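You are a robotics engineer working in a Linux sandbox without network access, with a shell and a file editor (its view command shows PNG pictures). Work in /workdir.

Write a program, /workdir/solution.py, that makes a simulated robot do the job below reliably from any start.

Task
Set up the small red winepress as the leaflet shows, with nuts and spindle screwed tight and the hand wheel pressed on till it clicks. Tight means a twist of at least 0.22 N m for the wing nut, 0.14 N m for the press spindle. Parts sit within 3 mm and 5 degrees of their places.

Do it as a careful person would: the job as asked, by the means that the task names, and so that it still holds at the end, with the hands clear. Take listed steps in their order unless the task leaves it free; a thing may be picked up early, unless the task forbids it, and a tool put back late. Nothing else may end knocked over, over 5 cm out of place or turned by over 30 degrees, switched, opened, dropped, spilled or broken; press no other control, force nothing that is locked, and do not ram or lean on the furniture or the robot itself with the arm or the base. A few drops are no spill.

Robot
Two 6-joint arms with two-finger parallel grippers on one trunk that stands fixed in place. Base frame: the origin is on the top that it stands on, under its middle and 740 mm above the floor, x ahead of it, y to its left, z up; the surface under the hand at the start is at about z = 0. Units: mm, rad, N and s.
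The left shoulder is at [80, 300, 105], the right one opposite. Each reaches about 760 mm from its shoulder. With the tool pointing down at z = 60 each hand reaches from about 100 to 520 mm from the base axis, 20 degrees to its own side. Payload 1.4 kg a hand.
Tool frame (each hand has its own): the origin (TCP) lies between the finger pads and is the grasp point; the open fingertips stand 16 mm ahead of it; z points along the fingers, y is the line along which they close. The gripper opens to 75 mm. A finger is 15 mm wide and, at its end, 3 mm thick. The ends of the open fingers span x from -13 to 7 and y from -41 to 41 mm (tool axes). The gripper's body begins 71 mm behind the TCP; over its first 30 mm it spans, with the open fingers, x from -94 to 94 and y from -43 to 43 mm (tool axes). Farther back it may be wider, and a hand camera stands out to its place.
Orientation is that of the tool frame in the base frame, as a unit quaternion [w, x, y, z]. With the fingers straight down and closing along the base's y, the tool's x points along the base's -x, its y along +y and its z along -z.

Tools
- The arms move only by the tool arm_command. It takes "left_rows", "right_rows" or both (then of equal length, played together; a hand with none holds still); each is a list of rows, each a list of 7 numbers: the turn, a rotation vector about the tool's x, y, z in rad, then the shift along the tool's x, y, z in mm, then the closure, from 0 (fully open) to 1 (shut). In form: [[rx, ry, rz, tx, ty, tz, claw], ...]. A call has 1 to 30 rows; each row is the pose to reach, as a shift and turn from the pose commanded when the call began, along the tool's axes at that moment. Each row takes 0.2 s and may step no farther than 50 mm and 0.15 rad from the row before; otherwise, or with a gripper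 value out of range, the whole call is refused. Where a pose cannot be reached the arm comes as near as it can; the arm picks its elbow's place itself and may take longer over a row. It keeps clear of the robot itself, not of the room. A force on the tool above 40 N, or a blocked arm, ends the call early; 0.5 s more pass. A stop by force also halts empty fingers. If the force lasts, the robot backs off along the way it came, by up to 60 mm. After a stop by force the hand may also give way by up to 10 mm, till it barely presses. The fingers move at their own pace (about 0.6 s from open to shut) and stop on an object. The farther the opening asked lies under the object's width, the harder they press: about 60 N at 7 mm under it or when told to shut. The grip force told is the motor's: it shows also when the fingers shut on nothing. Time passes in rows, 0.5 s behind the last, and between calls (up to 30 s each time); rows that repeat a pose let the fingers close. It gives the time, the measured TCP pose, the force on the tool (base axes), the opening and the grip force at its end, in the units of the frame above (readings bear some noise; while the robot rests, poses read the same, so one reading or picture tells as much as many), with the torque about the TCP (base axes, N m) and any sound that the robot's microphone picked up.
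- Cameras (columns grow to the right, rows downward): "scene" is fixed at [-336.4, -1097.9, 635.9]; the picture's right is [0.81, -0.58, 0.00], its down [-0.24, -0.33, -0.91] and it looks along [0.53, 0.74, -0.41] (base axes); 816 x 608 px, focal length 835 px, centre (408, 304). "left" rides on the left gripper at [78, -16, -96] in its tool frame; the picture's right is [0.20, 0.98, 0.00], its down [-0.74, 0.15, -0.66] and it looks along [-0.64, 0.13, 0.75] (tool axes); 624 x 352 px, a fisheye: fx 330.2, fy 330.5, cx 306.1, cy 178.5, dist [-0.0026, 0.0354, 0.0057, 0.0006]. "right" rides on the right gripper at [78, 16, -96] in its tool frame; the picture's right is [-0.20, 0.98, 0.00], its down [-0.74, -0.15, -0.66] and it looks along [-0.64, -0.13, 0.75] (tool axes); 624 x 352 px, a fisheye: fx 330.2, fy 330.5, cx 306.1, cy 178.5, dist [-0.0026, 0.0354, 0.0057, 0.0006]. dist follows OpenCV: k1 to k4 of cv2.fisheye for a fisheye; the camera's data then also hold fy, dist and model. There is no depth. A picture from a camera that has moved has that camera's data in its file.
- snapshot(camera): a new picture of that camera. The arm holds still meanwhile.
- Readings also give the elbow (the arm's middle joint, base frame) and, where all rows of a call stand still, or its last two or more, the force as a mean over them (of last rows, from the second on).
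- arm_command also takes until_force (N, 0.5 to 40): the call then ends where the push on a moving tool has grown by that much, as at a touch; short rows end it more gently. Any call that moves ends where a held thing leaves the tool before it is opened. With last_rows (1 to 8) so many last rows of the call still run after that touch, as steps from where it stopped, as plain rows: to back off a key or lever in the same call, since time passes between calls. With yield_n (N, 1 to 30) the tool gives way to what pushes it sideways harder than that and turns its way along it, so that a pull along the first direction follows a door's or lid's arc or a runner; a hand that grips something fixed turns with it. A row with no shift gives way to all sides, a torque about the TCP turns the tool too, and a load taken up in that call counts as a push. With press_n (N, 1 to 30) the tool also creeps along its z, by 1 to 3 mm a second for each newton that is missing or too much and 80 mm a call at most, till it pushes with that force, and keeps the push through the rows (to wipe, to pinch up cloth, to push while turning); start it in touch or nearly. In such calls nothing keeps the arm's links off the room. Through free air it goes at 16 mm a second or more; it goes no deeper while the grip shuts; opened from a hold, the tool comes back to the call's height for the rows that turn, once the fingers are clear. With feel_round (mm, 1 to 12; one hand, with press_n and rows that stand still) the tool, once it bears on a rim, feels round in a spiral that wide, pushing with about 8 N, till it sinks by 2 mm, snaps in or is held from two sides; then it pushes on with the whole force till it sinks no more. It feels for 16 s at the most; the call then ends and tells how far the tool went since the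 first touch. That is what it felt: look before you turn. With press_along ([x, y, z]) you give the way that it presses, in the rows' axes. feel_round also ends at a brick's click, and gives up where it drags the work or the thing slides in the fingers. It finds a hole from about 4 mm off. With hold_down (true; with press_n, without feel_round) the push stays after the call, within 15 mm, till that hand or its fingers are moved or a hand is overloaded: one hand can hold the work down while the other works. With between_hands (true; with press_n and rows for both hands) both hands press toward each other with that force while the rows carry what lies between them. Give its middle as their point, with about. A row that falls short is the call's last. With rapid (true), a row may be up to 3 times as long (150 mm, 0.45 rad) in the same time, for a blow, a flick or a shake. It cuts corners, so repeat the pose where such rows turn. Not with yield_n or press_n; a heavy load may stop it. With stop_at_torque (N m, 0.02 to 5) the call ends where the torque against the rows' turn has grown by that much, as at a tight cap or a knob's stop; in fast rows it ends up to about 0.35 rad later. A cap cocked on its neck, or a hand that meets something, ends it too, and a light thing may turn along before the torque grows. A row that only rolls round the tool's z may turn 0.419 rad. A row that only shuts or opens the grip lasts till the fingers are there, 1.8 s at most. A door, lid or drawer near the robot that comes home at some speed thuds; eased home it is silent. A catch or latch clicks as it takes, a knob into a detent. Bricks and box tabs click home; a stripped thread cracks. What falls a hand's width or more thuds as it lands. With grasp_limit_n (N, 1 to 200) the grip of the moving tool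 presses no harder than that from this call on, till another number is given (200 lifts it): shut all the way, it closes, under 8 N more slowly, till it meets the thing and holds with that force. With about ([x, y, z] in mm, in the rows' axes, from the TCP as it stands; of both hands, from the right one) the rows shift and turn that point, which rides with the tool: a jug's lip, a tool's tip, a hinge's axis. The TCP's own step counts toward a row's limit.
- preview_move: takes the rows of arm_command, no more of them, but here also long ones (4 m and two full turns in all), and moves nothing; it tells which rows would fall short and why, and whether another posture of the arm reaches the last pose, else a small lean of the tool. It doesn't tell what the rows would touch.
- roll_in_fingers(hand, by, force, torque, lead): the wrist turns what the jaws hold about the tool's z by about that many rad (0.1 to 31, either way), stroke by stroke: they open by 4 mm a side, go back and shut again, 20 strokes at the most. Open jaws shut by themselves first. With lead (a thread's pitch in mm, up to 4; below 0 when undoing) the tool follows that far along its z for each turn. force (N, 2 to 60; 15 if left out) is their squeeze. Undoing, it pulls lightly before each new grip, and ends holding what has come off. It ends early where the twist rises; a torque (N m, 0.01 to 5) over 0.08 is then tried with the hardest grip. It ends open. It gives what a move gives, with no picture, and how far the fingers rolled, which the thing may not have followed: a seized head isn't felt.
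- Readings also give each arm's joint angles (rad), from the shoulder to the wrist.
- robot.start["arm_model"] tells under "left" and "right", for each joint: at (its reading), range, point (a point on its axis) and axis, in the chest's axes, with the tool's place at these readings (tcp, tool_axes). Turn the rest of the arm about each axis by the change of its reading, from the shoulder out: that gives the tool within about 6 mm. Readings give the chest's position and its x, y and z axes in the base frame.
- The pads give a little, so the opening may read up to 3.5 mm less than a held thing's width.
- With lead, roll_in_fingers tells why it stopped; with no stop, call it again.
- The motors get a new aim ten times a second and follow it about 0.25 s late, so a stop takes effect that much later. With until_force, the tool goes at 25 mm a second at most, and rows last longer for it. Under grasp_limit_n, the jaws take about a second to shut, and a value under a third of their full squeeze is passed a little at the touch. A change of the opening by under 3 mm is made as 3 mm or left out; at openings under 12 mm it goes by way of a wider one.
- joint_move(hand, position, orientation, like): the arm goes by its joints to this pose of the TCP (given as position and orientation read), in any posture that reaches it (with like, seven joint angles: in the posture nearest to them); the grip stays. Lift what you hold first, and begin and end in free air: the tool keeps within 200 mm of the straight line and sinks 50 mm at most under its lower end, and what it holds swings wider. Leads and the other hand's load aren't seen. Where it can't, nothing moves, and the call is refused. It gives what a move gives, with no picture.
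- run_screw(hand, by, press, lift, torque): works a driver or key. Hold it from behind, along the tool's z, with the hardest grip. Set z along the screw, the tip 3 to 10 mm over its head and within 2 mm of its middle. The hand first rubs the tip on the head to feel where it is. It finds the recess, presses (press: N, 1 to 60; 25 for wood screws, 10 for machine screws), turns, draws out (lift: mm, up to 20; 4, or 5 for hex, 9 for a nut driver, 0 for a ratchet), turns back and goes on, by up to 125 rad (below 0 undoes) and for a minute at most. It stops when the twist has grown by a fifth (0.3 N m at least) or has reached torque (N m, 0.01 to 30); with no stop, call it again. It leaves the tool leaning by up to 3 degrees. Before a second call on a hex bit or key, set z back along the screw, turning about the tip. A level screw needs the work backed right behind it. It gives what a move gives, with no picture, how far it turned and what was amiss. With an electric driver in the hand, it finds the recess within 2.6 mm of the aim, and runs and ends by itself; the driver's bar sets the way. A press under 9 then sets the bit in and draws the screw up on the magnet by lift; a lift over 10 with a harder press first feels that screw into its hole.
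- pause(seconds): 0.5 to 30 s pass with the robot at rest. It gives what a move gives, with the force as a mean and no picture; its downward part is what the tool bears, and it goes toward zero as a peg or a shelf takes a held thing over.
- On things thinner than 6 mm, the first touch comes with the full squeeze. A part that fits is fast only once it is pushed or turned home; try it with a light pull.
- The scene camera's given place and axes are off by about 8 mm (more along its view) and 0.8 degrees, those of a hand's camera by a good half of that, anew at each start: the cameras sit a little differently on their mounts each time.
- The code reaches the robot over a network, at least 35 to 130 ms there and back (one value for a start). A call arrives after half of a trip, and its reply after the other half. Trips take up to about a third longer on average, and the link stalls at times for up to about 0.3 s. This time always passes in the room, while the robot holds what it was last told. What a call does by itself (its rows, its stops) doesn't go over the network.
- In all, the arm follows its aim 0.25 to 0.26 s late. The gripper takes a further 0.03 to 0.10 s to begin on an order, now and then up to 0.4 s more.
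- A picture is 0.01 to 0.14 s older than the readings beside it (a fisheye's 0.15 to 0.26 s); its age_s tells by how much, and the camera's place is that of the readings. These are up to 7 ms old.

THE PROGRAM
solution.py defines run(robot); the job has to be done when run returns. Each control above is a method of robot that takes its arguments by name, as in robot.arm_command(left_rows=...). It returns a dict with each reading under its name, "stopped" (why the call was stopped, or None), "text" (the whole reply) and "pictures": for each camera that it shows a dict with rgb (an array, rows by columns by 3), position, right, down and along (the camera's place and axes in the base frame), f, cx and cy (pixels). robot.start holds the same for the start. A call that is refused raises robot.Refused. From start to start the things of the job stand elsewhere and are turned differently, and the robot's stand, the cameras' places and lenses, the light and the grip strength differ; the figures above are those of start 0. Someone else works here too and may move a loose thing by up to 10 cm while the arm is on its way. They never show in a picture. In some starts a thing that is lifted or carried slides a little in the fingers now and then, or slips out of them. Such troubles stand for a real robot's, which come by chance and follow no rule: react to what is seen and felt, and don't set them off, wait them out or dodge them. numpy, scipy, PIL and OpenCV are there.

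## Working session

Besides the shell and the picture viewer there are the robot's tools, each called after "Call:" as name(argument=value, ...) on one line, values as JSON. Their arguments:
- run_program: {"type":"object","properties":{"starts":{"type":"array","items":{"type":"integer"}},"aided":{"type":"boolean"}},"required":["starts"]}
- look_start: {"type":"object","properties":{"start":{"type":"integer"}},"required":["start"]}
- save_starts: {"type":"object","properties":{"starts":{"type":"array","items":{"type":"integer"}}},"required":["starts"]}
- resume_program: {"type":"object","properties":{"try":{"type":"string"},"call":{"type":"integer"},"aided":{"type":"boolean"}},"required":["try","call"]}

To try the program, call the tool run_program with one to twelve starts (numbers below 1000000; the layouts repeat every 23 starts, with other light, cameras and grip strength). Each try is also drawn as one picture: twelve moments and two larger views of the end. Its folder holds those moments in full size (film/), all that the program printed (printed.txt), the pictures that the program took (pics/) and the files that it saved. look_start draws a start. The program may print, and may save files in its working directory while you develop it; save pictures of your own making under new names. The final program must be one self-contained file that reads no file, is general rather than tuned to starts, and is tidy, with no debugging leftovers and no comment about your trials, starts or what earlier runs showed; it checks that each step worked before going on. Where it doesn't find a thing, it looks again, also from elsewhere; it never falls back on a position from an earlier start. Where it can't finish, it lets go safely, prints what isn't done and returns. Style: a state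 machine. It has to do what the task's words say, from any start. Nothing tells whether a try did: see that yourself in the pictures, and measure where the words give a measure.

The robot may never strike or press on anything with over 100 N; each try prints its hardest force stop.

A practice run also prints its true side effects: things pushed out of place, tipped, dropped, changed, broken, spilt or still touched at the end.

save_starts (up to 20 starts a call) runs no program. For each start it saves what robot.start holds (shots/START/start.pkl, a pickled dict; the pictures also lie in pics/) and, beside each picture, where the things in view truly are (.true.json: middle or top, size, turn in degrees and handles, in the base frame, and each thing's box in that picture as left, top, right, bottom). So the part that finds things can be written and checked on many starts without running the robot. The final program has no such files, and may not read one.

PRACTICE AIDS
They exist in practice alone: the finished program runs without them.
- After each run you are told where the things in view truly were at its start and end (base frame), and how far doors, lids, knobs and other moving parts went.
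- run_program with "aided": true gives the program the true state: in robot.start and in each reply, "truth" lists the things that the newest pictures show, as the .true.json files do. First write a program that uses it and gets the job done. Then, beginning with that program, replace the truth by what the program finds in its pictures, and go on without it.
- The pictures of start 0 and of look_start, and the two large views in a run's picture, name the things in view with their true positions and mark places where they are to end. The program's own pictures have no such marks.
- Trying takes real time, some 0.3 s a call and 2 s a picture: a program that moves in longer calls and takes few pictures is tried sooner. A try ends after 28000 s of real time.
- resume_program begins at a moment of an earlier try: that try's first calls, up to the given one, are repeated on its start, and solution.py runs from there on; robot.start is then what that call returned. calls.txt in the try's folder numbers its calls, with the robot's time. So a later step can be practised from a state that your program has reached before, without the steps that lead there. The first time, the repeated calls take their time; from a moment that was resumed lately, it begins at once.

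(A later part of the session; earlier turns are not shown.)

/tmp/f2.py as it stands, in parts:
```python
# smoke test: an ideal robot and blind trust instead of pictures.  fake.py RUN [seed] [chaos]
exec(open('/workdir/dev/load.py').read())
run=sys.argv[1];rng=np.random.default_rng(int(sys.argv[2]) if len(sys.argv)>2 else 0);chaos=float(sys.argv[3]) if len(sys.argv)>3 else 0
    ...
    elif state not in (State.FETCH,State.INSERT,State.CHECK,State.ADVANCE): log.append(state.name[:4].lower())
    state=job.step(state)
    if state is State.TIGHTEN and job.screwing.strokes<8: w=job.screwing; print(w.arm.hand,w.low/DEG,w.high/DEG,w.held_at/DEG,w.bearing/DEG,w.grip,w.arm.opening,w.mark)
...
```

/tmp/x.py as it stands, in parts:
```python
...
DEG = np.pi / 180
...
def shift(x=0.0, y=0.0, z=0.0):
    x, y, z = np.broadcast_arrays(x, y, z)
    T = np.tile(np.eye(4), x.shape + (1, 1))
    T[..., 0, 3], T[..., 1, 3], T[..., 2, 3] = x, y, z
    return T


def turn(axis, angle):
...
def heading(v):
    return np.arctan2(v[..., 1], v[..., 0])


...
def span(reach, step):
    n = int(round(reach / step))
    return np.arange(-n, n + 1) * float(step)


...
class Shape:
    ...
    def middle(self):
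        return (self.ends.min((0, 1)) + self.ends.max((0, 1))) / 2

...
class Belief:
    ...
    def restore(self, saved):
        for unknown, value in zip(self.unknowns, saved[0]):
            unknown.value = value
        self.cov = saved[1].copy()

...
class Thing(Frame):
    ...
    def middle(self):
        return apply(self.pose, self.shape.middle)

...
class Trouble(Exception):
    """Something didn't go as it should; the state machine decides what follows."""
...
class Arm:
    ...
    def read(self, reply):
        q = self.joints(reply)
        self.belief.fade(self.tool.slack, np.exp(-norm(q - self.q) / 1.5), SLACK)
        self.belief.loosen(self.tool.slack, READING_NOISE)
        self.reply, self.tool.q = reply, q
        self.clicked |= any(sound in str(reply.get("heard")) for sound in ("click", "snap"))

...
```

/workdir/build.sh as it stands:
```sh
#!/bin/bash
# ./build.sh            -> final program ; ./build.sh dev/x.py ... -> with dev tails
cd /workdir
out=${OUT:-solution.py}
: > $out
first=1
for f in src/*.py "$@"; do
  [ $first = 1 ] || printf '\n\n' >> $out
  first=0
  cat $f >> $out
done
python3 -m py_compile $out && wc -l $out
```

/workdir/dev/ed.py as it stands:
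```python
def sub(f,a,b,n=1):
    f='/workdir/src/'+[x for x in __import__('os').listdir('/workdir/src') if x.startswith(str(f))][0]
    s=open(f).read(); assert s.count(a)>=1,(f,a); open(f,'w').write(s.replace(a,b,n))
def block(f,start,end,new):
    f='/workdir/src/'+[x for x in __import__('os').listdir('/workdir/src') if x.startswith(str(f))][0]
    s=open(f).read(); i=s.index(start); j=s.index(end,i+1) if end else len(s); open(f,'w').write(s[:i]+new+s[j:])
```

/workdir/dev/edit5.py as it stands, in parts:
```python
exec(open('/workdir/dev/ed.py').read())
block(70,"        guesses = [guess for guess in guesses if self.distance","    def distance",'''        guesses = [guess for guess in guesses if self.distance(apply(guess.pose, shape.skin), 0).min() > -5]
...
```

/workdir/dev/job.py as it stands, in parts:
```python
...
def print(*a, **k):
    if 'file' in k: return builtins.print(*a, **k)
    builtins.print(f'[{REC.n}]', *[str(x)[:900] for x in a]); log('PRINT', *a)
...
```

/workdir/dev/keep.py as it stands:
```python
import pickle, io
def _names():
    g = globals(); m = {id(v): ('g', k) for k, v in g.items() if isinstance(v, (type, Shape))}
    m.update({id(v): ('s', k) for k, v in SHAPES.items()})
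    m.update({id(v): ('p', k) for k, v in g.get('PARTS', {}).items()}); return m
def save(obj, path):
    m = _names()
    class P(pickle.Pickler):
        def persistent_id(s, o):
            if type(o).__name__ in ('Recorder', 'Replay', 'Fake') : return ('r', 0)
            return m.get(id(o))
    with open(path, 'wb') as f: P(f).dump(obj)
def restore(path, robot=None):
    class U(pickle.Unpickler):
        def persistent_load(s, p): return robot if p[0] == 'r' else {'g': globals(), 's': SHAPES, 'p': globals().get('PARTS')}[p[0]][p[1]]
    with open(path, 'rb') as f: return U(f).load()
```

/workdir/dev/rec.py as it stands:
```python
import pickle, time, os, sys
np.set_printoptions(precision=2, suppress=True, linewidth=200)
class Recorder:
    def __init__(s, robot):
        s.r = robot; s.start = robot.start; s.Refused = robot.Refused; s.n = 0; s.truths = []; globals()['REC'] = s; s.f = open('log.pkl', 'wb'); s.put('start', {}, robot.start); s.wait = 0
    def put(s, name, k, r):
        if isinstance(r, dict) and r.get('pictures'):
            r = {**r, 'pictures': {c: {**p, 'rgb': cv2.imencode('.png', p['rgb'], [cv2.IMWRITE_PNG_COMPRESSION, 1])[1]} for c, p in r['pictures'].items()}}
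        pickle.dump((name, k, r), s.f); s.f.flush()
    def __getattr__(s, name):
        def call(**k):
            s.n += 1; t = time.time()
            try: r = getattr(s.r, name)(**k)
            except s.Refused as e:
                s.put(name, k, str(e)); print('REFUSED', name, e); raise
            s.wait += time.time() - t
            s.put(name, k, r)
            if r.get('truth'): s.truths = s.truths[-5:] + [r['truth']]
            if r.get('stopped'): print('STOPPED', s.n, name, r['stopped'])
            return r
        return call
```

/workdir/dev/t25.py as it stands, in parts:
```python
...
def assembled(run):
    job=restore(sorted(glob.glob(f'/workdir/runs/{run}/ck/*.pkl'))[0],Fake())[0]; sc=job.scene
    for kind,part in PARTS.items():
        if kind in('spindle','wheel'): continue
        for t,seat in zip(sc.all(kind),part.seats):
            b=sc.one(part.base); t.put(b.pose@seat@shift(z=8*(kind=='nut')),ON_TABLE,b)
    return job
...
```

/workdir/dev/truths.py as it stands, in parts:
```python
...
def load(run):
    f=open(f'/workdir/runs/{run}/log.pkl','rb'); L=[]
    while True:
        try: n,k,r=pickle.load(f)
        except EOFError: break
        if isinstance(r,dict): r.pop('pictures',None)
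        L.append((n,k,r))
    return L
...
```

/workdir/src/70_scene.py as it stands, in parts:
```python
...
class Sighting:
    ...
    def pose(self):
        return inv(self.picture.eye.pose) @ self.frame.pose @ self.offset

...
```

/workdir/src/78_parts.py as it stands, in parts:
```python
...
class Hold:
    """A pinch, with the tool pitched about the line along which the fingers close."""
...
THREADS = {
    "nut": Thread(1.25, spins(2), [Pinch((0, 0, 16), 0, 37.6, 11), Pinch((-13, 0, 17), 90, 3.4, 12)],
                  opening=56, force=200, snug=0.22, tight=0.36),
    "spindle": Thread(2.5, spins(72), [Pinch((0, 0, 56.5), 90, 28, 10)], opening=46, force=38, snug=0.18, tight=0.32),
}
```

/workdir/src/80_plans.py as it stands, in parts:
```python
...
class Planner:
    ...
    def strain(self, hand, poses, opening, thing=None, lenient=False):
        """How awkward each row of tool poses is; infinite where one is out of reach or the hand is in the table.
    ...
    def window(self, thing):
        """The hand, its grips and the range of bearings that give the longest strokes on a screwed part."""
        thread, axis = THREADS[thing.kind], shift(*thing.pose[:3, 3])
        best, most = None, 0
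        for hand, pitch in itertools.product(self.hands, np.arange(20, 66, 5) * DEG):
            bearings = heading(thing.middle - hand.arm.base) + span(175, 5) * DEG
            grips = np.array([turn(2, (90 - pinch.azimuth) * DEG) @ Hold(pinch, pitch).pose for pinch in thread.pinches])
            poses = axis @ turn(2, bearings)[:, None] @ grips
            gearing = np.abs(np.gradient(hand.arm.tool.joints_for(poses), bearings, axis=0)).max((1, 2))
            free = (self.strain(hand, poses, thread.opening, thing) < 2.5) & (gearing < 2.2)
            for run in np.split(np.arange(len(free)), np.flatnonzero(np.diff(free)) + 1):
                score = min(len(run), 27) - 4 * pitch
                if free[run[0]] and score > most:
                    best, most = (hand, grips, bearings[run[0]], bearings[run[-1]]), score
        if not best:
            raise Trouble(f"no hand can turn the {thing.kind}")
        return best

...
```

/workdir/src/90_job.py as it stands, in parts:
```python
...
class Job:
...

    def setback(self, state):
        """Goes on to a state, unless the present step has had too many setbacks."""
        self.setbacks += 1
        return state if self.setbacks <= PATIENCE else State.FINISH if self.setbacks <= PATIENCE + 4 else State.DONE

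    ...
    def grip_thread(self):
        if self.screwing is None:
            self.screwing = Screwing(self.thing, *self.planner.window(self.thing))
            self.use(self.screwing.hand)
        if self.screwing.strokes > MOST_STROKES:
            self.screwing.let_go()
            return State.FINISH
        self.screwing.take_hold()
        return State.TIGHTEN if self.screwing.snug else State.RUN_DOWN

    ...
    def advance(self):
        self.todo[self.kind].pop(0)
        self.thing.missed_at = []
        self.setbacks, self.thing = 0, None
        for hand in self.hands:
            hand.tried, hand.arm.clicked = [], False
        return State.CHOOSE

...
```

```bash
cd /workdir; export OMP_NUM_THREADS=1 OPENBLAS_NUM_THREADS=1; cat > /tmp/e3.py <<'EOF'
exec(open('/workdir/dev/ed.py').read())
sub(80,'''        """The hand, its grips and the range of bearings that give the longest strokes on a screwed part."""''','''        """The hand, its grips and the range of bearings that give the longest strokes, over a quarter turn, on a screw."""''')
sub(80,"best, most = None, 0\n        for hand, pitch","best, most = None, -np.inf\n        for hand, pitch")
block(80,'''            free = (self.strain(hand, poses, thread.opening, thing) < 2.5)''','''        if not best:
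            raise Trouble(f"no hand can turn''','''            awkward = np.maximum(self.strain(hand, poses, thread.opening, thing), 1.15 * gearing)
            for limit in (2.5, 6):
                for run in np.split(np.arange(len(awkward)), np.flatnonzero(np.diff(awkward < limit)) + 1):
                    score = min(len(run), 27) - 4 * pitch - 2 * limit
                    if awkward[run[0]] < limit and len(run) > 19 and score > most:
                        best, most = (hand, grips, bearings[run[0]], bearings[run[-1]]), score
''')
sub(90,'''        if self.screwing is None:
''','''        if self.screwing is None:
            self.forget_tries()
''')
sub(90,'''        self.setbacks, self.thing = 0, None
        for hand in self.hands:
            hand.tried, hand.arm.clicked = [], False
''','''        self.setbacks, self.thing = 0, None
        self.forget_tries()
''')
sub(90,'''    def setback(self, state):''','''    def forget_tries(self):
        for hand in self.hands:
            hand.tried, hand.arm.clicked = [], False

    def setback(self, state):''')
EOF
python3 /tmp/e3.py; timeout 550 python3 dev/t25.py 021_start2 021_start8 021_start4 021_start5 021_start10 021_start12 021_start16 021_start17 2>&1 | cut -c1-330;  timeout 500 python3 dev/fake.py 021_start15 0 0 2>&1 | tail -3 | cut -c1-900
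```

```text
021_start2 [356. 148. 188.] chosen left 120 pitch 35
021_start2 [355. 328. 188.] chosen left 120 pitch 40
021_start8 [ 352. -203.  188.] chosen right 120 pitch 30
021_start8 [353. -23. 188.] chosen right 130 pitch 50
021_start4 [ 300. -209.  188.] chosen right 110 pitch 25
021_start4 [303. -29. 188.] chosen right 130 pitch 45
021_start5 [ 355. -254.  188.] chosen right 120 pitch 30
021_start5 [355. -74. 188.] chosen right 125 pitch 45
021_start10 [ 358. -200.  188.] chosen right 120 pitch 35
021_start10 [355. -21. 188.] chosen left 125 pitch 50
021_start12 [ 354. -193.  188.] chosen right 120 pitch 40
021_start12 [348. -13. 188.] chosen left 130 pitch 45
021_start16 [ 299. -198.  188.] chosen right 120 pitch 40
021_start16 [299. -18. 188.] chosen right 130 pitch 45
021_start17 [ 347. -207.  188.] chosen right 125 pitch 35
021_start17 [349. -27. 188.] chosen right 130 pitch 45
GRIP_THREAD: no hand can turn the nut
| |be |ri |pa |st |st |st |st |st |st |st |st |ho |pl set_ |yo |yo grip reco grip reco grip reco grip reco grip reco grip reco grip reco grip reco grip reco grip reco grip reco grip reco grip fini
021_start15 left ['nut', 'spindle', 'wheel'] calls 234 rows 2224 41s
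```

```bash
cd /workdir; export OMP_NUM_THREADS=1 OPENBLAS_NUM_THREADS=1; sed 's/^    state=job.step(state)/    state=job.step(state)\n    if state is State.GRIP_THREAD: save(job,"\/tmp\/j.pkl"); sys.exit()/' dev/fake.py > /tmp/f2.py; timeout 500 python3 /tmp/f2.py 021_start15 0 0; cat > /tmp/t.py <<'EOF'
exec(open('/workdir/dev/load.py').read())
job=restore('/tmp/j.pkl',None); sc=job.scene; pl=job.planner; thing=job.thing; thread=THREADS['nut'];axis=shift(*thing.pose[:3,3])
for t in sc.things: print(t.kind,t.known,t.middle.round(),end='; ')
job.forget_tries()
for hand in job.hands:
  for pitch in (35*DEG,50*DEG):
    bearings=heading(thing.middle-hand.arm.base)+span(175,5)*DEG
    grips=np.array([turn(2,(90-p.azimuth)*DEG)@Hold(p,pitch).pose for p in thread.pinches]); poses=axis@turn(2,bearings)[:,None]@grips
    print(); print(hand.arm.hand,pl.strain(hand,poses,thread.opening,thing).round(1)[15:56]); print(pl.strain(hand,poses,thread.opening).round(1)[15:56])
EOF
python3 /tmp/t.py
```

```text
Traceback (most recent call last):
  File "/tmp/t.py", line 2, in <module>
    job=restore('/tmp/j.pkl',None); sc=job.scene; pl=job.planner; thing=job.thing; thread=THREADS['nut'];axis=shift(*thing.pose[:3,3])
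  File "<string>", line 16, in restore
  File "<string>", line 15, in persistent_load
KeyError: '_S'
```

```bash
cd /workdir; export OMP_NUM_THREADS=1 OPENBLAS_NUM_THREADS=1; sed -i "s/^job=restore/_S=Scene;job=restore/" /tmp/t.py; python3 /tmp/t.py
```

```text
press True [333. 229.  96.]; ring True [356. 236.  67.]; hoop True [356. 236. 142.]; yoke True [356. 236. 173.]; nut True [354. 146. 181.]; nut True [472. 130.   8.]; spindle True [638. -29.  11.]; wheel True [432.  49.   7.]; stave True [403. 235. 101.]; stave True [309. 237. 101.]; stave True [357. 284. 101.]; stave True [355. 189. 101.]; stave True [323. 271. 101.]; stave True [322. 204. 101.]; stave True [390. 269. 101.]; stave True [389. 202. 101.]; beaker True [264. 148.  27.]; parcel True [356. 236.  78.]; plunger True [356. 236. 130.]; block True [390. -66.  17.]; rack True [333. 567.  13.]; leaflet True [634. 230. 145.]; 
left [inf inf inf inf inf inf inf 2.  1.2 1.  1.  1.  1.2 1.8 4.2 inf inf inf inf inf inf inf inf inf inf inf inf inf inf inf inf 3.4 3.6 3.1 inf inf inf inf inf inf inf]
[inf inf inf inf inf inf inf 1.6 0.7 0.5 0.4 0.3 0.3 0.2 0.2 0.2 0.2 0.2 0.2 0.2 0.2 0.2 0.2 0.2 0.2 0.2 0.2 0.2 0.3 0.3 0.4 0.4 0.6 1.1 inf inf inf inf inf inf inf]

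left [inf inf inf inf inf inf inf inf inf 1.5 0.8 0.9 1.1 1.5 2.5 inf inf inf inf inf inf inf inf inf inf inf inf inf inf inf inf inf 2.6 2.8 inf inf inf inf inf inf inf]
[inf inf inf inf inf inf inf 1.1 0.5 0.3 0.2 0.2 0.2 0.1 0.1 0.1 0.1 0.1 0.1 0.1 0.1 0.1 0.1 0.1 0.1 0.1 0.1 0.1 0.2 0.2 0.2 0.3 0.4 0.8 inf inf inf inf inf inf inf]

right [inf inf inf inf inf inf inf inf inf inf inf inf inf inf inf inf 4.3 2.  1.5 1.3 1.1 1.1 1.  1.2 2.2 inf inf inf inf inf inf inf inf inf inf inf inf inf inf inf inf]
[inf inf inf inf inf inf inf inf inf inf inf inf inf inf inf inf 2.1 0.7 0.5 0.4 0.4 0.4 0.5 0.7 1.7 inf inf inf inf inf inf inf inf inf inf inf inf inf inf inf inf]

right [inf inf inf inf inf inf inf inf inf inf inf inf inf inf inf 2.5 2.2 1.6 1.1 0.9 0.8 0.7 0.6 0.6 0.6 0.6 0.5 0.6 0.6 0.7 0.8 inf inf inf inf inf inf inf inf inf inf]
[inf inf inf inf inf inf inf inf inf inf 0.3 0.2 0.2 0.1 0.1 0.1 0.1 0.1 0.1 0.1 0.1 0.1 0.1 0.1 0.1 0.1 0.1 0.1 0.2 0.2 0.3 inf inf inf inf inf inf inf inf inf inf]
```

```bash
cd /workdir; export OMP_NUM_THREADS=1 OPENBLAS_NUM_THREADS=1; sed -i "s/shift(z=8\*(kind=='nut'))/shift(z=-1*(kind=='nut'))/" dev/t25.py; timeout 550 python3 dev/t25.py 021_start15 021_start2 021_start8 021_start4 021_start5 021_start10 021_start12 021_start16 021_start17 2>&1 | cut -c1-330
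```

```text
021_start15 [354. 146. 179.] chosen left 125 pitch 40
021_start15 [358. 326. 179.] chosen left 120 pitch 30
021_start2 [356. 148. 179.] chosen left 130 pitch 45
021_start2 [355. 328. 179.] chosen left 120 pitch 30
021_start8 [ 352. -203.  179.] chosen right 130 pitch 35
021_start8 [353. -23. 179.] chosen right 130 pitch 45
021_start4 [ 300. -209.  179.] chosen right 120 pitch 30
021_start4 [303. -29. 179.] chosen right 130 pitch 40
021_start5 [ 355. -254.  179.] chosen right 120 pitch 25
021_start5 [355. -74. 179.] chosen right 130 pitch 40
021_start10 [ 358. -200.  179.] chosen right 120 pitch 30
021_start10 [355. -21. 179.] chosen left 130 pitch 50
021_start12 [ 354. -193.  179.] chosen right 120 pitch 35
021_start12 [348. -13. 179.] chosen left 130 pitch 45
021_start16 [ 299. -198.  179.] chosen right 120 pitch 25
021_start16 [299. -18. 179.] chosen right 130 pitch 40
021_start17 [ 347. -207.  179.] chosen right 130 pitch 30
021_start17 [349. -27. 179.] chosen right 130 pitch 40
```

```bash
cd /workdir; export OMP_NUM_THREADS=1 OPENBLAS_NUM_THREADS=1; sed -i 's/^    state=job.step(state)/    if state is State.GRIP_THREAD and job.screwing is None: job.thing.put(job.berth.pose(key(5)),ON_THREAD,job.berth.base)\n    state=job.step(state)/' dev/fake.py; (timeout 500 python3 dev/fake.py 021_start15 0 0 2>&1 | tail -3 | cut -c1-900) & (timeout 500 python3 dev/fake.py 021_start4 3 0.015 2>&1 | tail -4 | cut -c1-1200); wait; ./build.sh dev/rec.py dev/keep.py dev/dbg.py dev/job.py; rm -rf /tmp/src_022; cp -r src /tmp/src_022; df -h /workdir | tail -1
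```

```text
| |be |ri |pa |st |st |st |st |st |st |st |st |ho |pl set_ |yo |yo grip run_ grip run_ grip run_ tigh grip tigh |nu grip run_ grip run_ grip run_ tigh grip tigh |nu set_ sear |sp grip run_ grip run_ grip run_ tigh grip tigh |sp clic |wh revi fini
021_start15 left [] calls 430 rows 3794 49s
RUN_DOWN: the right arm stopped short: chaos
GRIP_THREAD: the right arm stopped short: chaos
| |be reco |ri |ri |pa |st |st set_ |st |st reco |st reco |st |st reco |st |st reco |st set_ |st |st sear |ho reco |ho |ho |pl |yo grip run_ grip run_ grip run_ tigh grip tigh |nu set_ sear reco |nu sear |nu grip run_ grip reco grip run_ grip run_ grip run_ tigh grip tigh |nu grip run_ grip run_ reco grip run_ grip reco grip run_ grip run_ grip run_ tigh grip tigh |sp clic |wh revi fini
021_start4 left [] calls 550 rows 4980 74s
2829 solution.py
/dev/vda        252G   13G   69G  16% /
```

Call:
run_program(starts=[5,6,10,11,14,18,19,20,22], aided=true)

```text
start 5: the program ran to its end; ended at 1573 s after 680 calls; force stops 0; side effects: none; picture: runs/022_start5/film.png
truly, at the start (base frame, mm): juice beaker middle [193.0, -380.0, 20.0], turned 11.0 degrees; stave ring middle [473.0, 86.0, 11.0], turned -88.0 degrees; oak stave middle [201.0, 243.0, 51.0], turned -51.0 degrees; oak stave middle [228.0, 210.0, 51.0], turned -51.0 degrees; oak stave middle [255.0, 177.0, 51.0], turned -51.0 degrees; oak stave middle [282.0, 143.0, 51.0], turned -51.0 degrees; oak stave middle [245.0, 280.0, 51.0], turned -51.0 degrees; oak stave middle [273.0, 247.0, 51.0], turned -51.0 degrees; oak stave middle [300.0, 213.0, 51.0], turned -51.0 degrees; oak stave middle [327.0, 180.0, 51.0], turned -51.0 degrees; basket hoop middle [535.0, 266.0, 9.0], turned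 -121.0 degrees; pomace parcel middle [222.0, -521.0, 18.0], turned 19.0 degrees; oak plunger middle [387.0, -351.0, 33.0], turned -113.0 degrees; press yoke middle [218.0, -1.0, 7.0], turned 177.0 degrees; wing nut middle [462.0, -515.0, 9.0], turned -81.0 degrees; wing nut middle [644.0, -467.0, 9.0], turned -131.0 degrees
truly, at the end (base frame, mm): juice beaker middle [253.0, -215.0, 27.0], turned -1.0 degrees; stave ring middle [355.0, -140.0, 67.0], turned -99.0 degrees; oak stave middle [363.0, -94.0, 101.0], turned -100.0 degrees; oak stave middle [383.0, -179.0, 101.0], turned -54.0 degrees; oak stave middle [393.0, -113.0, 101.0], turned -144.0 degrees; oak stave middle [346.0, -19.0, 15.0], turned -18.0 degrees; oak stave middle [308.0, -133.0, 101.0], turned 171.0 degrees; oak stave middle [328.0, -102.0, 101.0], turned -54.0 degrees; oak stave middle [348.0, -187.0, 101.0], turned -100.0 degrees; oak stave middle [402.0, -148.0, 101.0], turned -9.0 degrees; basket hoop middle [535.0, 266.0, 9.0], turned -121.0 degrees; pomace parcel middle [356.0, -141.0, 79.0], turned 128.0 degrees; oak plunger middle [387.0, -351.0, 33.0], turned -113.0 degrees; press yoke middle [218.0, 1.0, 7.0], turned 178.0 degrees; wing nut middle [462.0, -515.0, 9.0], turned -81.0 degrees; wing nut middle [644.0, -467.0, 9.0], turned -131.0 degrees
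[205] STOPPED 205 arm_command stopped in row 8 (right hand): the held thing left the tool; the commanded pose is now the measured one
[205] INSERT: the right arm stopped short: stopped in row 8 (right hand): the held thing left the tool; the commanded pose is now the measured one
[680] left ['stave', 'hoop', 'plunger', 'yoke', 'nut', 'spindle', 'wheel']
[680] calls 680 t 1573 real 1917 cpu 196

start 6: the program ran to its end; ended at 1635 s after 683 calls; force stops 0; side effects: none; picture: runs/022_start6/film.png
truly, at the start (base frame, mm): juice beaker middle [478.0, -249.0, 20.0], turned 90.0 degrees; stave ring middle [562.0, 134.0, 11.0], turned -96.0 degrees; oak stave middle [225.0, 268.0, 51.0], turned -91.0 degrees; oak stave middle [225.0, 225.0, 51.0], turned -91.0 degrees; oak stave middle [224.0, 182.0, 51.0], turned -91.0 degrees; oak stave middle [224.0, 139.0, 51.0], turned -91.0 degrees; oak stave middle [283.0, 267.0, 51.0], turned -91.0 degrees; oak stave middle [283.0, 224.0, 51.0], turned -91.0 degrees; oak stave middle [282.0, 181.0, 51.0], turned -91.0 degrees; oak stave middle [282.0, 138.0, 51.0], turned -91.0 degrees; basket hoop middle [410.0, 184.0, 9.0], turned 179.0 degrees; pomace parcel middle [164.0, -254.0, 18.0], turned 5.0 degrees; oak plunger middle [413.0, -365.0, 33.0], turned -80.0 degrees; press yoke middle [313.0, 44.0, 7.0], turned -180.0 degrees; wing nut middle [121.0, -400.0, 9.0], turned -130.0 degrees; wing nut middle [255.0, -535.0, 9.0], turned 85.0 degrees
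truly, at the end (base frame, mm): juice beaker middle [263.0, -250.0, 27.0], turned 168.0 degrees; stave ring middle [353.0, -160.0, 67.0], turned -135.0 degrees; oak stave middle [386.0, -193.0, 101.0], turned 135.0 degrees; oak stave middle [319.0, -193.0, 101.0], turned -135.0 degrees; oak stave middle [353.0, -112.0, 101.0], turned -90.0 degrees; oak stave middle [386.0, -126.0, 101.0], turned -135.0 degrees; oak stave middle [306.0, -160.0, 101.0], turned -180.0 degrees; oak stave middle [319.0, -126.0, 101.0], turned -45.0 degrees; oak stave middle [353.0, -207.0, 101.0], turned -90.0 degrees; oak stave middle [400.0, -160.0, 101.0], turned 0.0 degrees; basket hoop middle [352.0, -161.0, 141.0], turned 180.0 degrees; pomace parcel middle [354.0, -159.0, 79.0], turned 69.0 degrees; oak plunger middle [351.0, -160.0, 130.0], turned -41.0 degrees; press yoke middle [353.0, -160.0, 173.0], turned 90.0 degrees; wing nut middle [121.0, -400.0, 9.0], turned -130.0 degrees; wing nut middle [353.0, -250.0, 191.0], turned 50.0 degrees
[181] SET_DOWN: the left arm finds no free path
[631] STOPPED 631 arm_command stopped in row 13 (right hand): the torque grew by the amount asked; the commanded pose is now the measured one
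[644] FETCH: the right arm stopped short: out of reach
[648] FETCH: the right arm stopped short: out of reach
[652] FETCH: the right arm stopped short: out of reach
[656] FETCH: the right arm stopped short: out of reach
[660] FETCH: the right arm stopped short: out of reach
[664] FETCH: the right arm stopped short: out of reach
[668] FETCH: the right arm stopped short: out of reach
[672] FETCH: the right arm stopped short: out of reach
[676] FETCH: the right arm stopped short: out of reach
[680] FETCH: the right arm stopped short: out of reach
[683] left ['nut', 'spindle', 'wheel']
[683] calls 683 t 1635 real 2429 cpu 254

start 10: the program ran to its end; ended at 2421 s after 1082 calls; force stops 0; side effects: none; picture: runs/022_start10/film.png
truly, at the start (base frame, mm): juice beaker middle [195.0, -371.0, 20.0], turned 115.0 degrees; stave ring middle [458.0, 171.0, 11.0], turned -81.0 degrees; oak stave middle [214.0, 306.0, 51.0], turned -119.0 degrees; oak stave middle [193.0, 268.0, 51.0], turned -119.0 degrees; oak stave middle [172.0, 230.0, 51.0], turned -119.0 degrees; oak stave middle [152.0, 193.0, 51.0], turned -119.0 degrees; oak stave middle [265.0, 277.0, 51.0], turned -119.0 degrees; oak stave middle [244.0, 240.0, 51.0], turned -119.0 degrees; oak stave middle [223.0, 202.0, 51.0], turned -119.0 degrees; oak stave middle [202.0, 165.0, 51.0], turned -119.0 degrees; basket hoop middle [603.0, 296.0, 9.0], turned 95.0 degrees; pomace parcel middle [578.0, -373.0, 18.0], turned 51.0 degrees; oak plunger middle [397.0, -303.0, 33.0], turned -40.0 degrees; press yoke middle [350.0, 50.0, 7.0], turned -178.0 degrees; wing nut middle [479.0, -418.0, 9.0], turned 151.0 degrees; wing nut middle [478.0, -116.0, 9.0], turned -173.0 degrees
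truly, at the end (base frame, mm): juice beaker middle [263.0, -202.0, 27.0], turned -120.0 degrees; stave ring middle [353.0, -110.0, 67.0], turned -135.0 degrees; oak stave middle [319.0, -77.0, 101.0], turned -45.0 degrees; oak stave middle [306.0, -110.0, 101.0], turned 180.0 degrees; oak stave middle [400.0, -111.0, 101.0], turned 179.0 degrees; oak stave middle [353.0, -63.0, 101.0], turned 90.0 degrees; oak stave middle [319.0, -143.0, 101.0], turned -135.0 degrees; oak stave middle [352.0, -158.0, 101.0], turned -91.0 degrees; oak stave middle [387.0, -77.0, 101.0], turned -136.0 degrees; basket hoop middle [352.0, -110.0, 141.0], turned 44.0 degrees; oak plunger middle [352.0, -111.0, 130.0], turned -6.0 degrees; press yoke middle [353.0, -110.0, 173.0], turned 90.0 degrees; wing nut middle [353.0, -200.0, 191.0], turned 69.0 degrees; wing nut middle [353.0, -20.0, 191.0], turned 104.0 degrees; press spindle middle [353.0, -110.0, 203.0], turned 75.0 degrees; hand wheel middle [351.0, -427.0, 25.0], turned -129.0 degrees
[605] STOPPED 605 arm_command stopped in row 12 (right hand): the torque grew by the amount asked; the commanded pose is now the measured one
[790] STOPPED 790 arm_command stopped in row 12 (left hand): the torque grew by the amount asked; the commanded pose is now the measured one
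[902] STOPPED 902 arm_command stopped in row 3 (right hand): the torque grew by the amount asked; the commanded pose is now the measured one
[922] STOPPED 922 arm_command stopped in row 6 (right hand): the held thing left the tool; the commanded pose is now the measured one
[922] INSERT: the right arm stopped short: stopped in row 6 (right hand): the held thing left the tool; the commanded pose is now the measured one
[945] STOPPED 945 arm_command stopped in row 6 (right hand): the held thing left the tool; the commanded pose is now the measured one
[945] INSERT: the right arm stopped short: stopped in row 6 (right hand): the held thing left the tool; the commanded pose is now the measured one
[947] SET_DOWN: the wheel has slipped out of the fingers
[1082] left ['wheel']
[1082] calls 1082 t 2421 real 3615 cpu 234

start 11: the program ran to its end; ended at 2179 s after 955 calls; force stops 0; side effects: none; picture: runs/022_start11/film.png
truly, at the start (base frame, mm): juice beaker middle [279.0, -398.0, 20.0], turned 146.0 degrees; stave ring middle [478.0, 96.0, 11.0], turned -89.0 degrees; oak stave middle [313.0, 273.0, 51.0], turned -90.0 degrees; oak stave middle [313.0, 230.0, 51.0], turned -90.0 degrees; oak stave middle [313.0, 187.0, 51.0], turned -90.0 degrees; oak stave middle [313.0, 144.0, 51.0], turned -90.0 degrees; oak stave middle [371.0, 274.0, 51.0], turned -90.0 degrees; oak stave middle [371.0, 231.0, 51.0], turned -90.0 degrees; oak stave middle [371.0, 188.0, 51.0], turned -90.0 degrees; oak stave middle [371.0, 145.0, 51.0], turned -90.0 degrees; basket hoop middle [634.0, 197.0, 9.0], turned -45.0 degrees; pomace parcel middle [205.0, -553.0, 18.0], turned -169.0 degrees; oak plunger middle [567.0, -549.0, 33.0], turned -107.0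 degrees; press yoke middle [209.0, 13.0, 7.0], turned 163.0 degrees; wing nut middle [512.0, -147.0, 9.0], turned -16.0 degrees; press spindle middle [468.0, -447.0, 12.0], turned 143.0 degrees
truly, at the end (base frame, mm): juice beaker middle [264.0, -249.0, 27.0], turned 162.0 degrees; stave ring middle [353.0, -160.0, 67.0], turned 180.0 degrees; oak stave middle [305.0, -160.0, 101.0], turned 180.0 degrees; oak stave middle [319.0, -126.0, 101.0], turned -45.0 degrees; oak stave middle [352.0, -207.0, 101.0], turned -90.0 degrees; oak stave middle [386.0, -127.0, 101.0], turned -135.0 degrees; oak stave middle [319.0, -193.0, 101.0], turned -135.0 degrees; oak stave middle [353.0, -113.0, 101.0], turned -91.0 degrees; oak stave middle [386.0, -194.0, 101.0], turned 135.0 degrees; oak stave middle [400.0, -160.0, 101.0], turned 0.0 degrees; basket hoop middle [353.0, -159.0, 141.0], turned -90.0 degrees; pomace parcel middle [351.0, -161.0, 79.0], turned -71.0 degrees; oak plunger middle [351.0, -161.0, 130.0], turned -45.0 degrees; press yoke middle [353.0, -161.0, 173.0], turned -90.0 degrees; wing nut middle [353.0, -70.0, 191.0], turned 58.0 degrees; wing nut middle [353.0, -250.0, 191.0], turned 40.0 degrees
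[605] STOPPED 605 arm_command stopped in row 16 (right hand): the torque grew by the amount asked; the commanded pose is now the measured one
[793] STOPPED 793 arm_command stopped in row 18 (right hand): the torque grew by the amount asked; the commanded pose is now the measured one
[906] STOPPED 906 arm_command stopped in row 17 (right hand): the torque grew by the amount asked; the commanded pose is now the measured one
[955] left []
[955] calls 955 t 2179 real 3533 cpu 240

start 14: the program ran to its end; ended at 2489 s after 1135 calls; force stops 0; side effects: none; picture: runs/022_start14/film.png
truly, at the start (base frame, mm): juice beaker middle [491.0, 193.0, 20.0], turned -49.0 degrees; stave ring middle [528.0, 546.0, 11.0], turned -177.0 degrees; oak stave middle [249.0, 629.0, 51.0], turned -110.0 degrees; oak stave middle [234.0, 589.0, 51.0], turned -110.0 degrees; oak stave middle [219.0, 549.0, 51.0], turned -110.0 degrees; oak stave middle [204.0, 508.0, 51.0], turned -110.0 degrees; oak stave middle [304.0, 609.0, 51.0], turned -110.0 degrees; oak stave middle [289.0, 569.0, 51.0], turned -110.0 degrees; oak stave middle [274.0, 528.0, 51.0], turned -110.0 degrees; oak stave middle [259.0, 488.0, 51.0], turned -110.0 degrees; basket hoop middle [523.0, 718.0, 9.0], turned -151.0 degrees; pomace parcel middle [482.0, -104.0, 18.0], turned 21.0 degrees; oak plunger middle [119.0, 64.0, 33.0], turned -95.0 degrees; press yoke middle [475.0, 352.0, 7.0], turned -95.0 degrees; wing nut middle [667.0, -35.0, 9.0], turned 78.0 degrees; wing nut middle [602.0, -63.0, 9.0], turned -161.0 degrees
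truly, at the end (base frame, mm): juice beaker middle [263.0, 151.0, 27.0], turned -140.0 degrees; stave ring middle [353.0, 240.0, 67.0], turned 45.0 degrees; oak stave middle [353.0, 193.0, 101.0], turned -90.0 degrees; oak stave middle [320.0, 207.0, 101.0], turned -135.0 degrees; oak stave middle [400.0, 240.0, 101.0], turned 180.0 degrees; oak stave middle [386.0, 273.0, 101.0], turned -135.0 degrees; oak stave middle [353.0, 287.0, 101.0], turned -90.0 degrees; oak stave middle [320.0, 274.0, 101.0], turned -45.0 degrees; oak stave middle [306.0, 240.0, 101.0], turned 180.0 degrees; oak stave middle [386.0, 207.0, 101.0], turned -45.0 degrees; basket hoop middle [352.0, 240.0, 141.0], turned 135.0 degrees; pomace parcel middle [354.0, 241.0, 79.0], turned 90.0 degrees; oak plunger middle [352.0, 241.0, 130.0], turned -21.0 degrees; press yoke middle [353.0, 240.0, 173.0], turned 90.0 degrees; wing nut middle [353.0, 330.0, 191.0], turned 60.0 degrees; wing nut middle [353.0, 150.0, 191.0], turned 150.0 degrees
[621] STOPPED 621 arm_command stopped in row 5 (left hand): the torque grew by the amount asked; the commanded pose is now the measured one
[807] STOPPED 807 arm_command stopped in row 12 (left hand): the held thing left the tool; the commanded pose is now the measured one
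[807] INSERT: the left arm stopped short: stopped in row 12 (left hand): the held thing left the tool; the commanded pose is now the measured one
[971] STOPPED 971 arm_command stopped in row 12 (left hand): the torque grew by the amount asked; the commanded pose is now the measured one
[1086] STOPPED 1086 arm_command stopped in row 5 (left hand): the torque grew by the amount asked; the commanded pose is now the measured one
[1135] left []
[1135] calls 1135 t 2489 real 3645 cpu 261

start 18: the program ran to its end; ended at 1988 s after 859 calls; force stops 0; side effects: none; picture: runs/022_start18/film.png
truly, at the start (base frame, mm): juice beaker middle [210.0, -317.0, 20.0], turned 56.0 degrees; stave ring middle [479.0, 197.0, 11.0], turned -88.0 degrees; oak stave middle [167.0, 285.0, 51.0], turned -56.0 degrees; oak stave middle [191.0, 250.0, 51.0], turned -56.0 degrees; oak stave middle [215.0, 214.0, 51.0], turned -56.0 degrees; oak stave middle [239.0, 178.0, 51.0], turned -56.0 degrees; oak stave middle [216.0, 318.0, 51.0], turned -56.0 degrees; oak stave middle [240.0, 282.0, 51.0], turned -56.0 degrees; oak stave middle [263.0, 246.0, 51.0], turned -56.0 degrees; oak stave middle [287.0, 210.0, 51.0], turned -56.0 degrees; basket hoop middle [556.0, 352.0, 9.0], turned -48.0 degrees; pomace parcel middle [546.0, -515.0, 18.0], turned 158.0 degrees; oak plunger middle [220.0, -475.0, 33.0], turned 83.0 degrees; press yoke middle [374.0, 41.0, 7.0], turned 178.0 degrees; wing nut middle [312.0, -278.0, 9.0], turned 116.0 degrees; wing nut middle [491.0, -129.0, 9.0], turned -163.0 degrees
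truly, at the end (base frame, mm): juice beaker middle [263.0, -200.0, 27.0], turned 161.0 degrees; stave ring middle [353.0, -110.0, 67.0], turned -135.0 degrees; oak stave middle [319.0, -76.0, 101.0], turned 135.0 degrees; oak stave middle [353.0, -63.0, 101.0], turned -90.0 degrees; oak stave middle [386.0, -144.0, 101.0], turned -45.0 degrees; oak stave middle [400.0, -110.0, 101.0], turned 0.0 degrees; oak stave middle [305.0, -110.0, 101.0], turned 180.0 degrees; oak stave middle [319.0, -143.0, 101.0], turned -135.0 degrees; oak stave middle [352.0, -157.0, 101.0], turned -91.0 degrees; oak stave middle [386.0, -77.0, 101.0], turned -135.0 degrees; basket hoop middle [352.0, -111.0, 141.0], turned -136.0 degrees; oak plunger middle [352.0, -110.0, 130.0], turned -156.0 degrees; press yoke middle [353.0, -109.0, 173.0], turned 89.0 degrees; wing nut middle [353.0, -20.0, 191.0], turned 37.0 degrees; wing nut middle [353.0, -200.0, 191.0], turned 70.0 degrees; press spindle middle [496.0, -220.0, 12.0], turned 129.0 degrees
[572] STOPPED 572 arm_command stopped in row 11 (right hand): the torque grew by the amount asked; the commanded pose is now the measured one
[848] STOPPED 848 arm_command stopped in row 6 (right hand): the torque grew by the amount asked; the commanded pose is now the measured one
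[858] The spindle is out of reach.
[859] left ['spindle', 'wheel']
[859] calls 859 t 1988 real 3079 cpu 242

start 19: the program ran to its end; ended at 2525 s after 1086 calls; force stops 0; side effects: none; picture: runs/022_start19/film.png
truly, at the start (base frame, mm): juice beaker middle [176.0, -402.0, 20.0], turned 162.0 degrees; stave ring middle [516.0, 152.0, 11.0], turned -84.0 degrees; oak stave middle [289.0, 273.0, 51.0], turned -85.0 degrees; oak stave middle [292.0, 230.0, 51.0], turned -85.0 degrees; oak stave middle [296.0, 187.0, 51.0], turned -85.0 degrees; oak stave middle [299.0, 144.0, 51.0], turned -85.0 degrees; oak stave middle [347.0, 277.0, 51.0], turned -85.0 degrees; oak stave middle [350.0, 234.0, 51.0], turned -85.0 degrees; oak stave middle [353.0, 191.0, 51.0], turned -85.0 degrees; oak stave middle [357.0, 148.0, 51.0], turned -85.0 degrees; basket hoop middle [503.0, 293.0, 9.0], turned -92.0 degrees; pomace parcel middle [491.0, -247.0, 18.0], turned -159.0 degrees; oak plunger middle [363.0, -347.0, 33.0], turned -82.0 degrees; press yoke middle [160.0, 61.0, 7.0], turned 17.0 degrees; wing nut middle [278.0, -394.0, 9.0], turned 165.0 degrees; wing nut middle [253.0, -466.0, 9.0], turned -172.0 degrees
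truly, at the end (base frame, mm): juice beaker middle [263.0, -249.0, 27.0], turned -1.0 degrees; stave ring middle [352.0, -160.0, 67.0], turned 179.0 degrees; oak stave middle [385.0, -194.0, 101.0], turned -46.0 degrees; oak stave middle [386.0, -127.0, 101.0], turned -136.0 degrees; oak stave middle [305.0, -159.0, 101.0], turned 179.0 degrees; oak stave middle [319.0, -193.0, 101.0], turned -136.0 degrees; oak stave middle [351.0, -207.0, 101.0], turned -91.0 degrees; oak stave middle [400.0, -161.0, 101.0], turned -1.0 degrees; basket hoop middle [353.0, -159.0, 141.0], turned -91.0 degrees; oak plunger middle [351.0, -160.0, 130.0], turned -34.0 degrees; press yoke middle [352.0, -159.0, 173.0], turned 90.0 degrees; wing nut middle [352.0, -250.0, 191.0], turned 65.0 degrees; wing nut middle [353.0, -70.0, 191.0], turned 113.0 degrees; press spindle middle [352.0, -159.0, 203.0], turned 32.0 degrees; hand wheel middle [352.0, -159.0, 237.0], turned -20.0 degrees; screw holder middle [393.0, -460.0, 17.0], turned -90.0 degrees
[101] STOPPED 101 arm_command stopped in row 6 (right hand): the held thing left the tool; the commanded pose is now the measured one
[101] INSERT: the right arm stopped short: stopped in row 6 (right hand): the held thing left the tool; the commanded pose is now the measured one
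[103] SET_DOWN: the parcel has slipped out of the fingers
[671] STOPPED 671 arm_command stopped in row 9 (right hand): the torque grew by the amount asked; the commanded pose is now the measured one
[897] STOPPED 897 arm_command stopped in row 6 (right hand): the torque grew by the amount asked; the commanded pose is now the measured one
[1038] STOPPED 1038 arm_command stopped in row 19 (right hand): the torque grew by the amount asked; the commanded pose is now the measured one
[1086] left []
[1086] calls 1086 t 2525 real 3870 cpu 251

start 20: the program ran to its end; ended at 2400 s after 972 calls; force stops 0; side effects: none; picture: runs/022_start20/film.png
truly, at the start (base frame, mm): juice beaker middle [219.0, -308.0, 20.0], turned -140.0 degrees; stave ring middle [484.0, 189.0, 11.0], turned -96.0 degrees; oak stave middle [248.0, 269.0, 51.0], turned -79.0 degrees; oak stave middle [256.0, 227.0, 51.0], turned -79.0 degrees; oak stave middle [264.0, 185.0, 51.0], turned -79.0 degrees; oak stave middle [272.0, 142.0, 51.0], turned -79.0 degrees; oak stave middle [305.0, 280.0, 51.0], turned -79.0 degrees; oak stave middle [313.0, 238.0, 51.0], turned -79.0 degrees; oak stave middle [321.0, 196.0, 51.0], turned -79.0 degrees; oak stave middle [329.0, 154.0, 51.0], turned -79.0 degrees; basket hoop middle [454.0, 342.0, 9.0], turned 92.0 degrees; pomace parcel middle [171.0, -418.0, 18.0], turned -51.0 degrees; oak plunger middle [505.0, -477.0, 33.0], turned -44.0 degrees; press yoke middle [291.0, 65.0, 7.0], turned -3.0 degrees; wing nut middle [404.0, -497.0, 9.0], turned -86.0 degrees; wing nut middle [446.0, -38.0, 9.0], turned 56.0 degrees
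truly, at the end (base frame, mm): juice beaker middle [214.0, -199.0, 27.0], turned -177.0 degrees; stave ring middle [303.0, -110.0, 67.0], turned -90.0 degrees; oak stave middle [303.0, -63.0, 101.0], turned -90.0 degrees; oak stave middle [256.0, -110.0, 101.0], turned 180.0 degrees; oak stave middle [336.0, -77.0, 101.0], turned -135.0 degrees; oak stave middle [269.0, -143.0, 101.0], turned -135.0 degrees; oak stave middle [269.0, -76.0, 101.0], turned -45.0 degrees; basket hoop middle [301.0, -109.0, 141.0], turned 0.0 degrees; oak plunger middle [302.0, -111.0, 130.0], turned 24.0 degrees; press yoke middle [304.0, -109.0, 173.0], turned -90.0 degrees; wing nut middle [303.0, -200.0, 191.0], turned 145.0 degrees; wing nut middle [303.0, -20.0, 191.0], turned 28.0 degrees; hand wheel middle [304.0, -109.0, 237.0], turned 50.0 degrees; screw holder middle [343.0, -410.0, 17.0], turned -90.0 degrees; rubber seal middle [258.0, -570.0, 16.0], turned -90.0 degrees; seal rest middle [258.0, -570.0, 7.0], turned -90.0 degrees
[390] STOPPED 390 arm_command stopped in row 4 (right hand): the held thing left the tool; the commanded pose is now the measured one
[390] INSERT: the right arm stopped short: stopped in row 4 (right hand): the held thing left the tool; the commanded pose is now the measured one
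[605] STOPPED 605 arm_command stopped in row 17 (right hand): the torque grew by the amount asked; the commanded pose is now the measured one
[809] STOPPED 809 arm_command stopped in row 10 (right hand): the torque grew by the amount asked; the commanded pose is now the measured one
[926] STOPPED 926 arm_command stopped in row 3 (right hand): the torque grew by the amount asked; the commanded pose is now the measured one
[972] left []
[972] calls 972 t 2400 real 3802 cpu 254

start 22: the program ran to its end; ended at 2281 s after 981 calls; force stops 0; side effects: none; picture: runs/022_start22/film.png
truly, at the start (base frame, mm): juice beaker middle [311.0, -428.0, 20.0], turned 78.0 degrees; stave ring middle [462.0, 195.0, 11.0], turned 40.0 degrees; oak stave middle [257.0, 318.0, 51.0], turned -88.0 degrees; oak stave middle [259.0, 275.0, 51.0], turned -88.0 degrees; oak stave middle [260.0, 232.0, 51.0], turned -88.0 degrees; oak stave middle [262.0, 189.0, 51.0], turned -88.0 degrees; oak stave middle [315.0, 320.0, 51.0], turned -88.0 degrees; oak stave middle [317.0, 277.0, 51.0], turned -88.0 degrees; oak stave middle [318.0, 234.0, 51.0], turned -88.0 degrees; oak stave middle [320.0, 191.0, 51.0], turned -88.0 degrees; basket hoop middle [611.0, 366.0, 9.0], turned -100.0 degrees; pomace parcel middle [335.0, -322.0, 18.0], turned 101.0 degrees; oak plunger middle [539.0, -503.0, 33.0], turned -25.0 degrees; press yoke middle [138.0, 97.0, 7.0], turned -127.0 degrees; wing nut middle [468.0, -224.0, 9.0], turned 89.0 degrees; wing nut middle [187.0, -266.0, 9.0], turned 132.0 degrees
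truly, at the end (base frame, mm): juice beaker middle [264.0, -199.0, 27.0], turned 147.0 degrees; stave ring middle [352.0, -110.0, 67.0], turned -45.0 degrees; oak stave middle [319.0, -144.0, 101.0], turned -135.0 degrees; oak stave middle [305.0, -111.0, 101.0], turned 180.0 degrees; oak stave middle [319.0, -77.0, 101.0], turned -45.0 degrees; oak stave middle [386.0, -77.0, 101.0], turned -135.0 degrees; oak stave middle [353.0, -63.0, 101.0], turned -90.0 degrees; oak stave middle [352.0, -157.0, 101.0], turned -90.0 degrees; oak stave middle [386.0, -144.0, 101.0], turned 135.0 degrees; oak stave middle [400.0, -110.0, 101.0], turned 0.0 degrees; basket hoop middle [352.0, -109.0, 141.0], turned -180.0 degrees; pomace parcel middle [352.0, -110.0, 79.0], turned 168.0 degrees; oak plunger middle [352.0, -111.0, 130.0], turned 32.0 degrees; press yoke middle [353.0, -109.0, 173.0], turned -90.0 degrees; wing nut middle [353.0, -200.0, 191.0], turned 72.0 degrees; press spindle middle [470.0, -360.0, 17.0], turned -13.0 degrees
[620] STOPPED 620 arm_command stopped in row 11 (right hand): the torque grew by the amount asked; the commanded pose is now the measured one
[888] STOPPED 888 arm_command stopped in row 11 (right hand): the torque grew by the amount asked; the commanded pose is now the measured one
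[897] STOPPED 897 arm_command stopped in row 3 (right hand): the held thing left the tool; the commanded pose is now the measured one
[897] TIGHTEN: the right arm stopped short: stopped in row 3 (right hand): the held thing left the tool; the commanded pose is now the measured one
[919] GRIP_THREAD: the fingers closed to 0 mm on the nut
[930] GRIP_THREAD: the fingers closed to 0 mm on the nut
[939] GRIP_THREAD: the fingers closed to 0 mm on the nut
[960] GRIP_THREAD: the fingers closed to 0 mm on the nut
[969] GRIP_THREAD: the fingers closed to 0 mm on the nut
[978] GRIP_THREAD: the fingers closed to 0 mm on the nut
[981] left ['nut', 'spindle', 'wheel']
[981] calls 981 t 2281 real 3403 cpu 258
```

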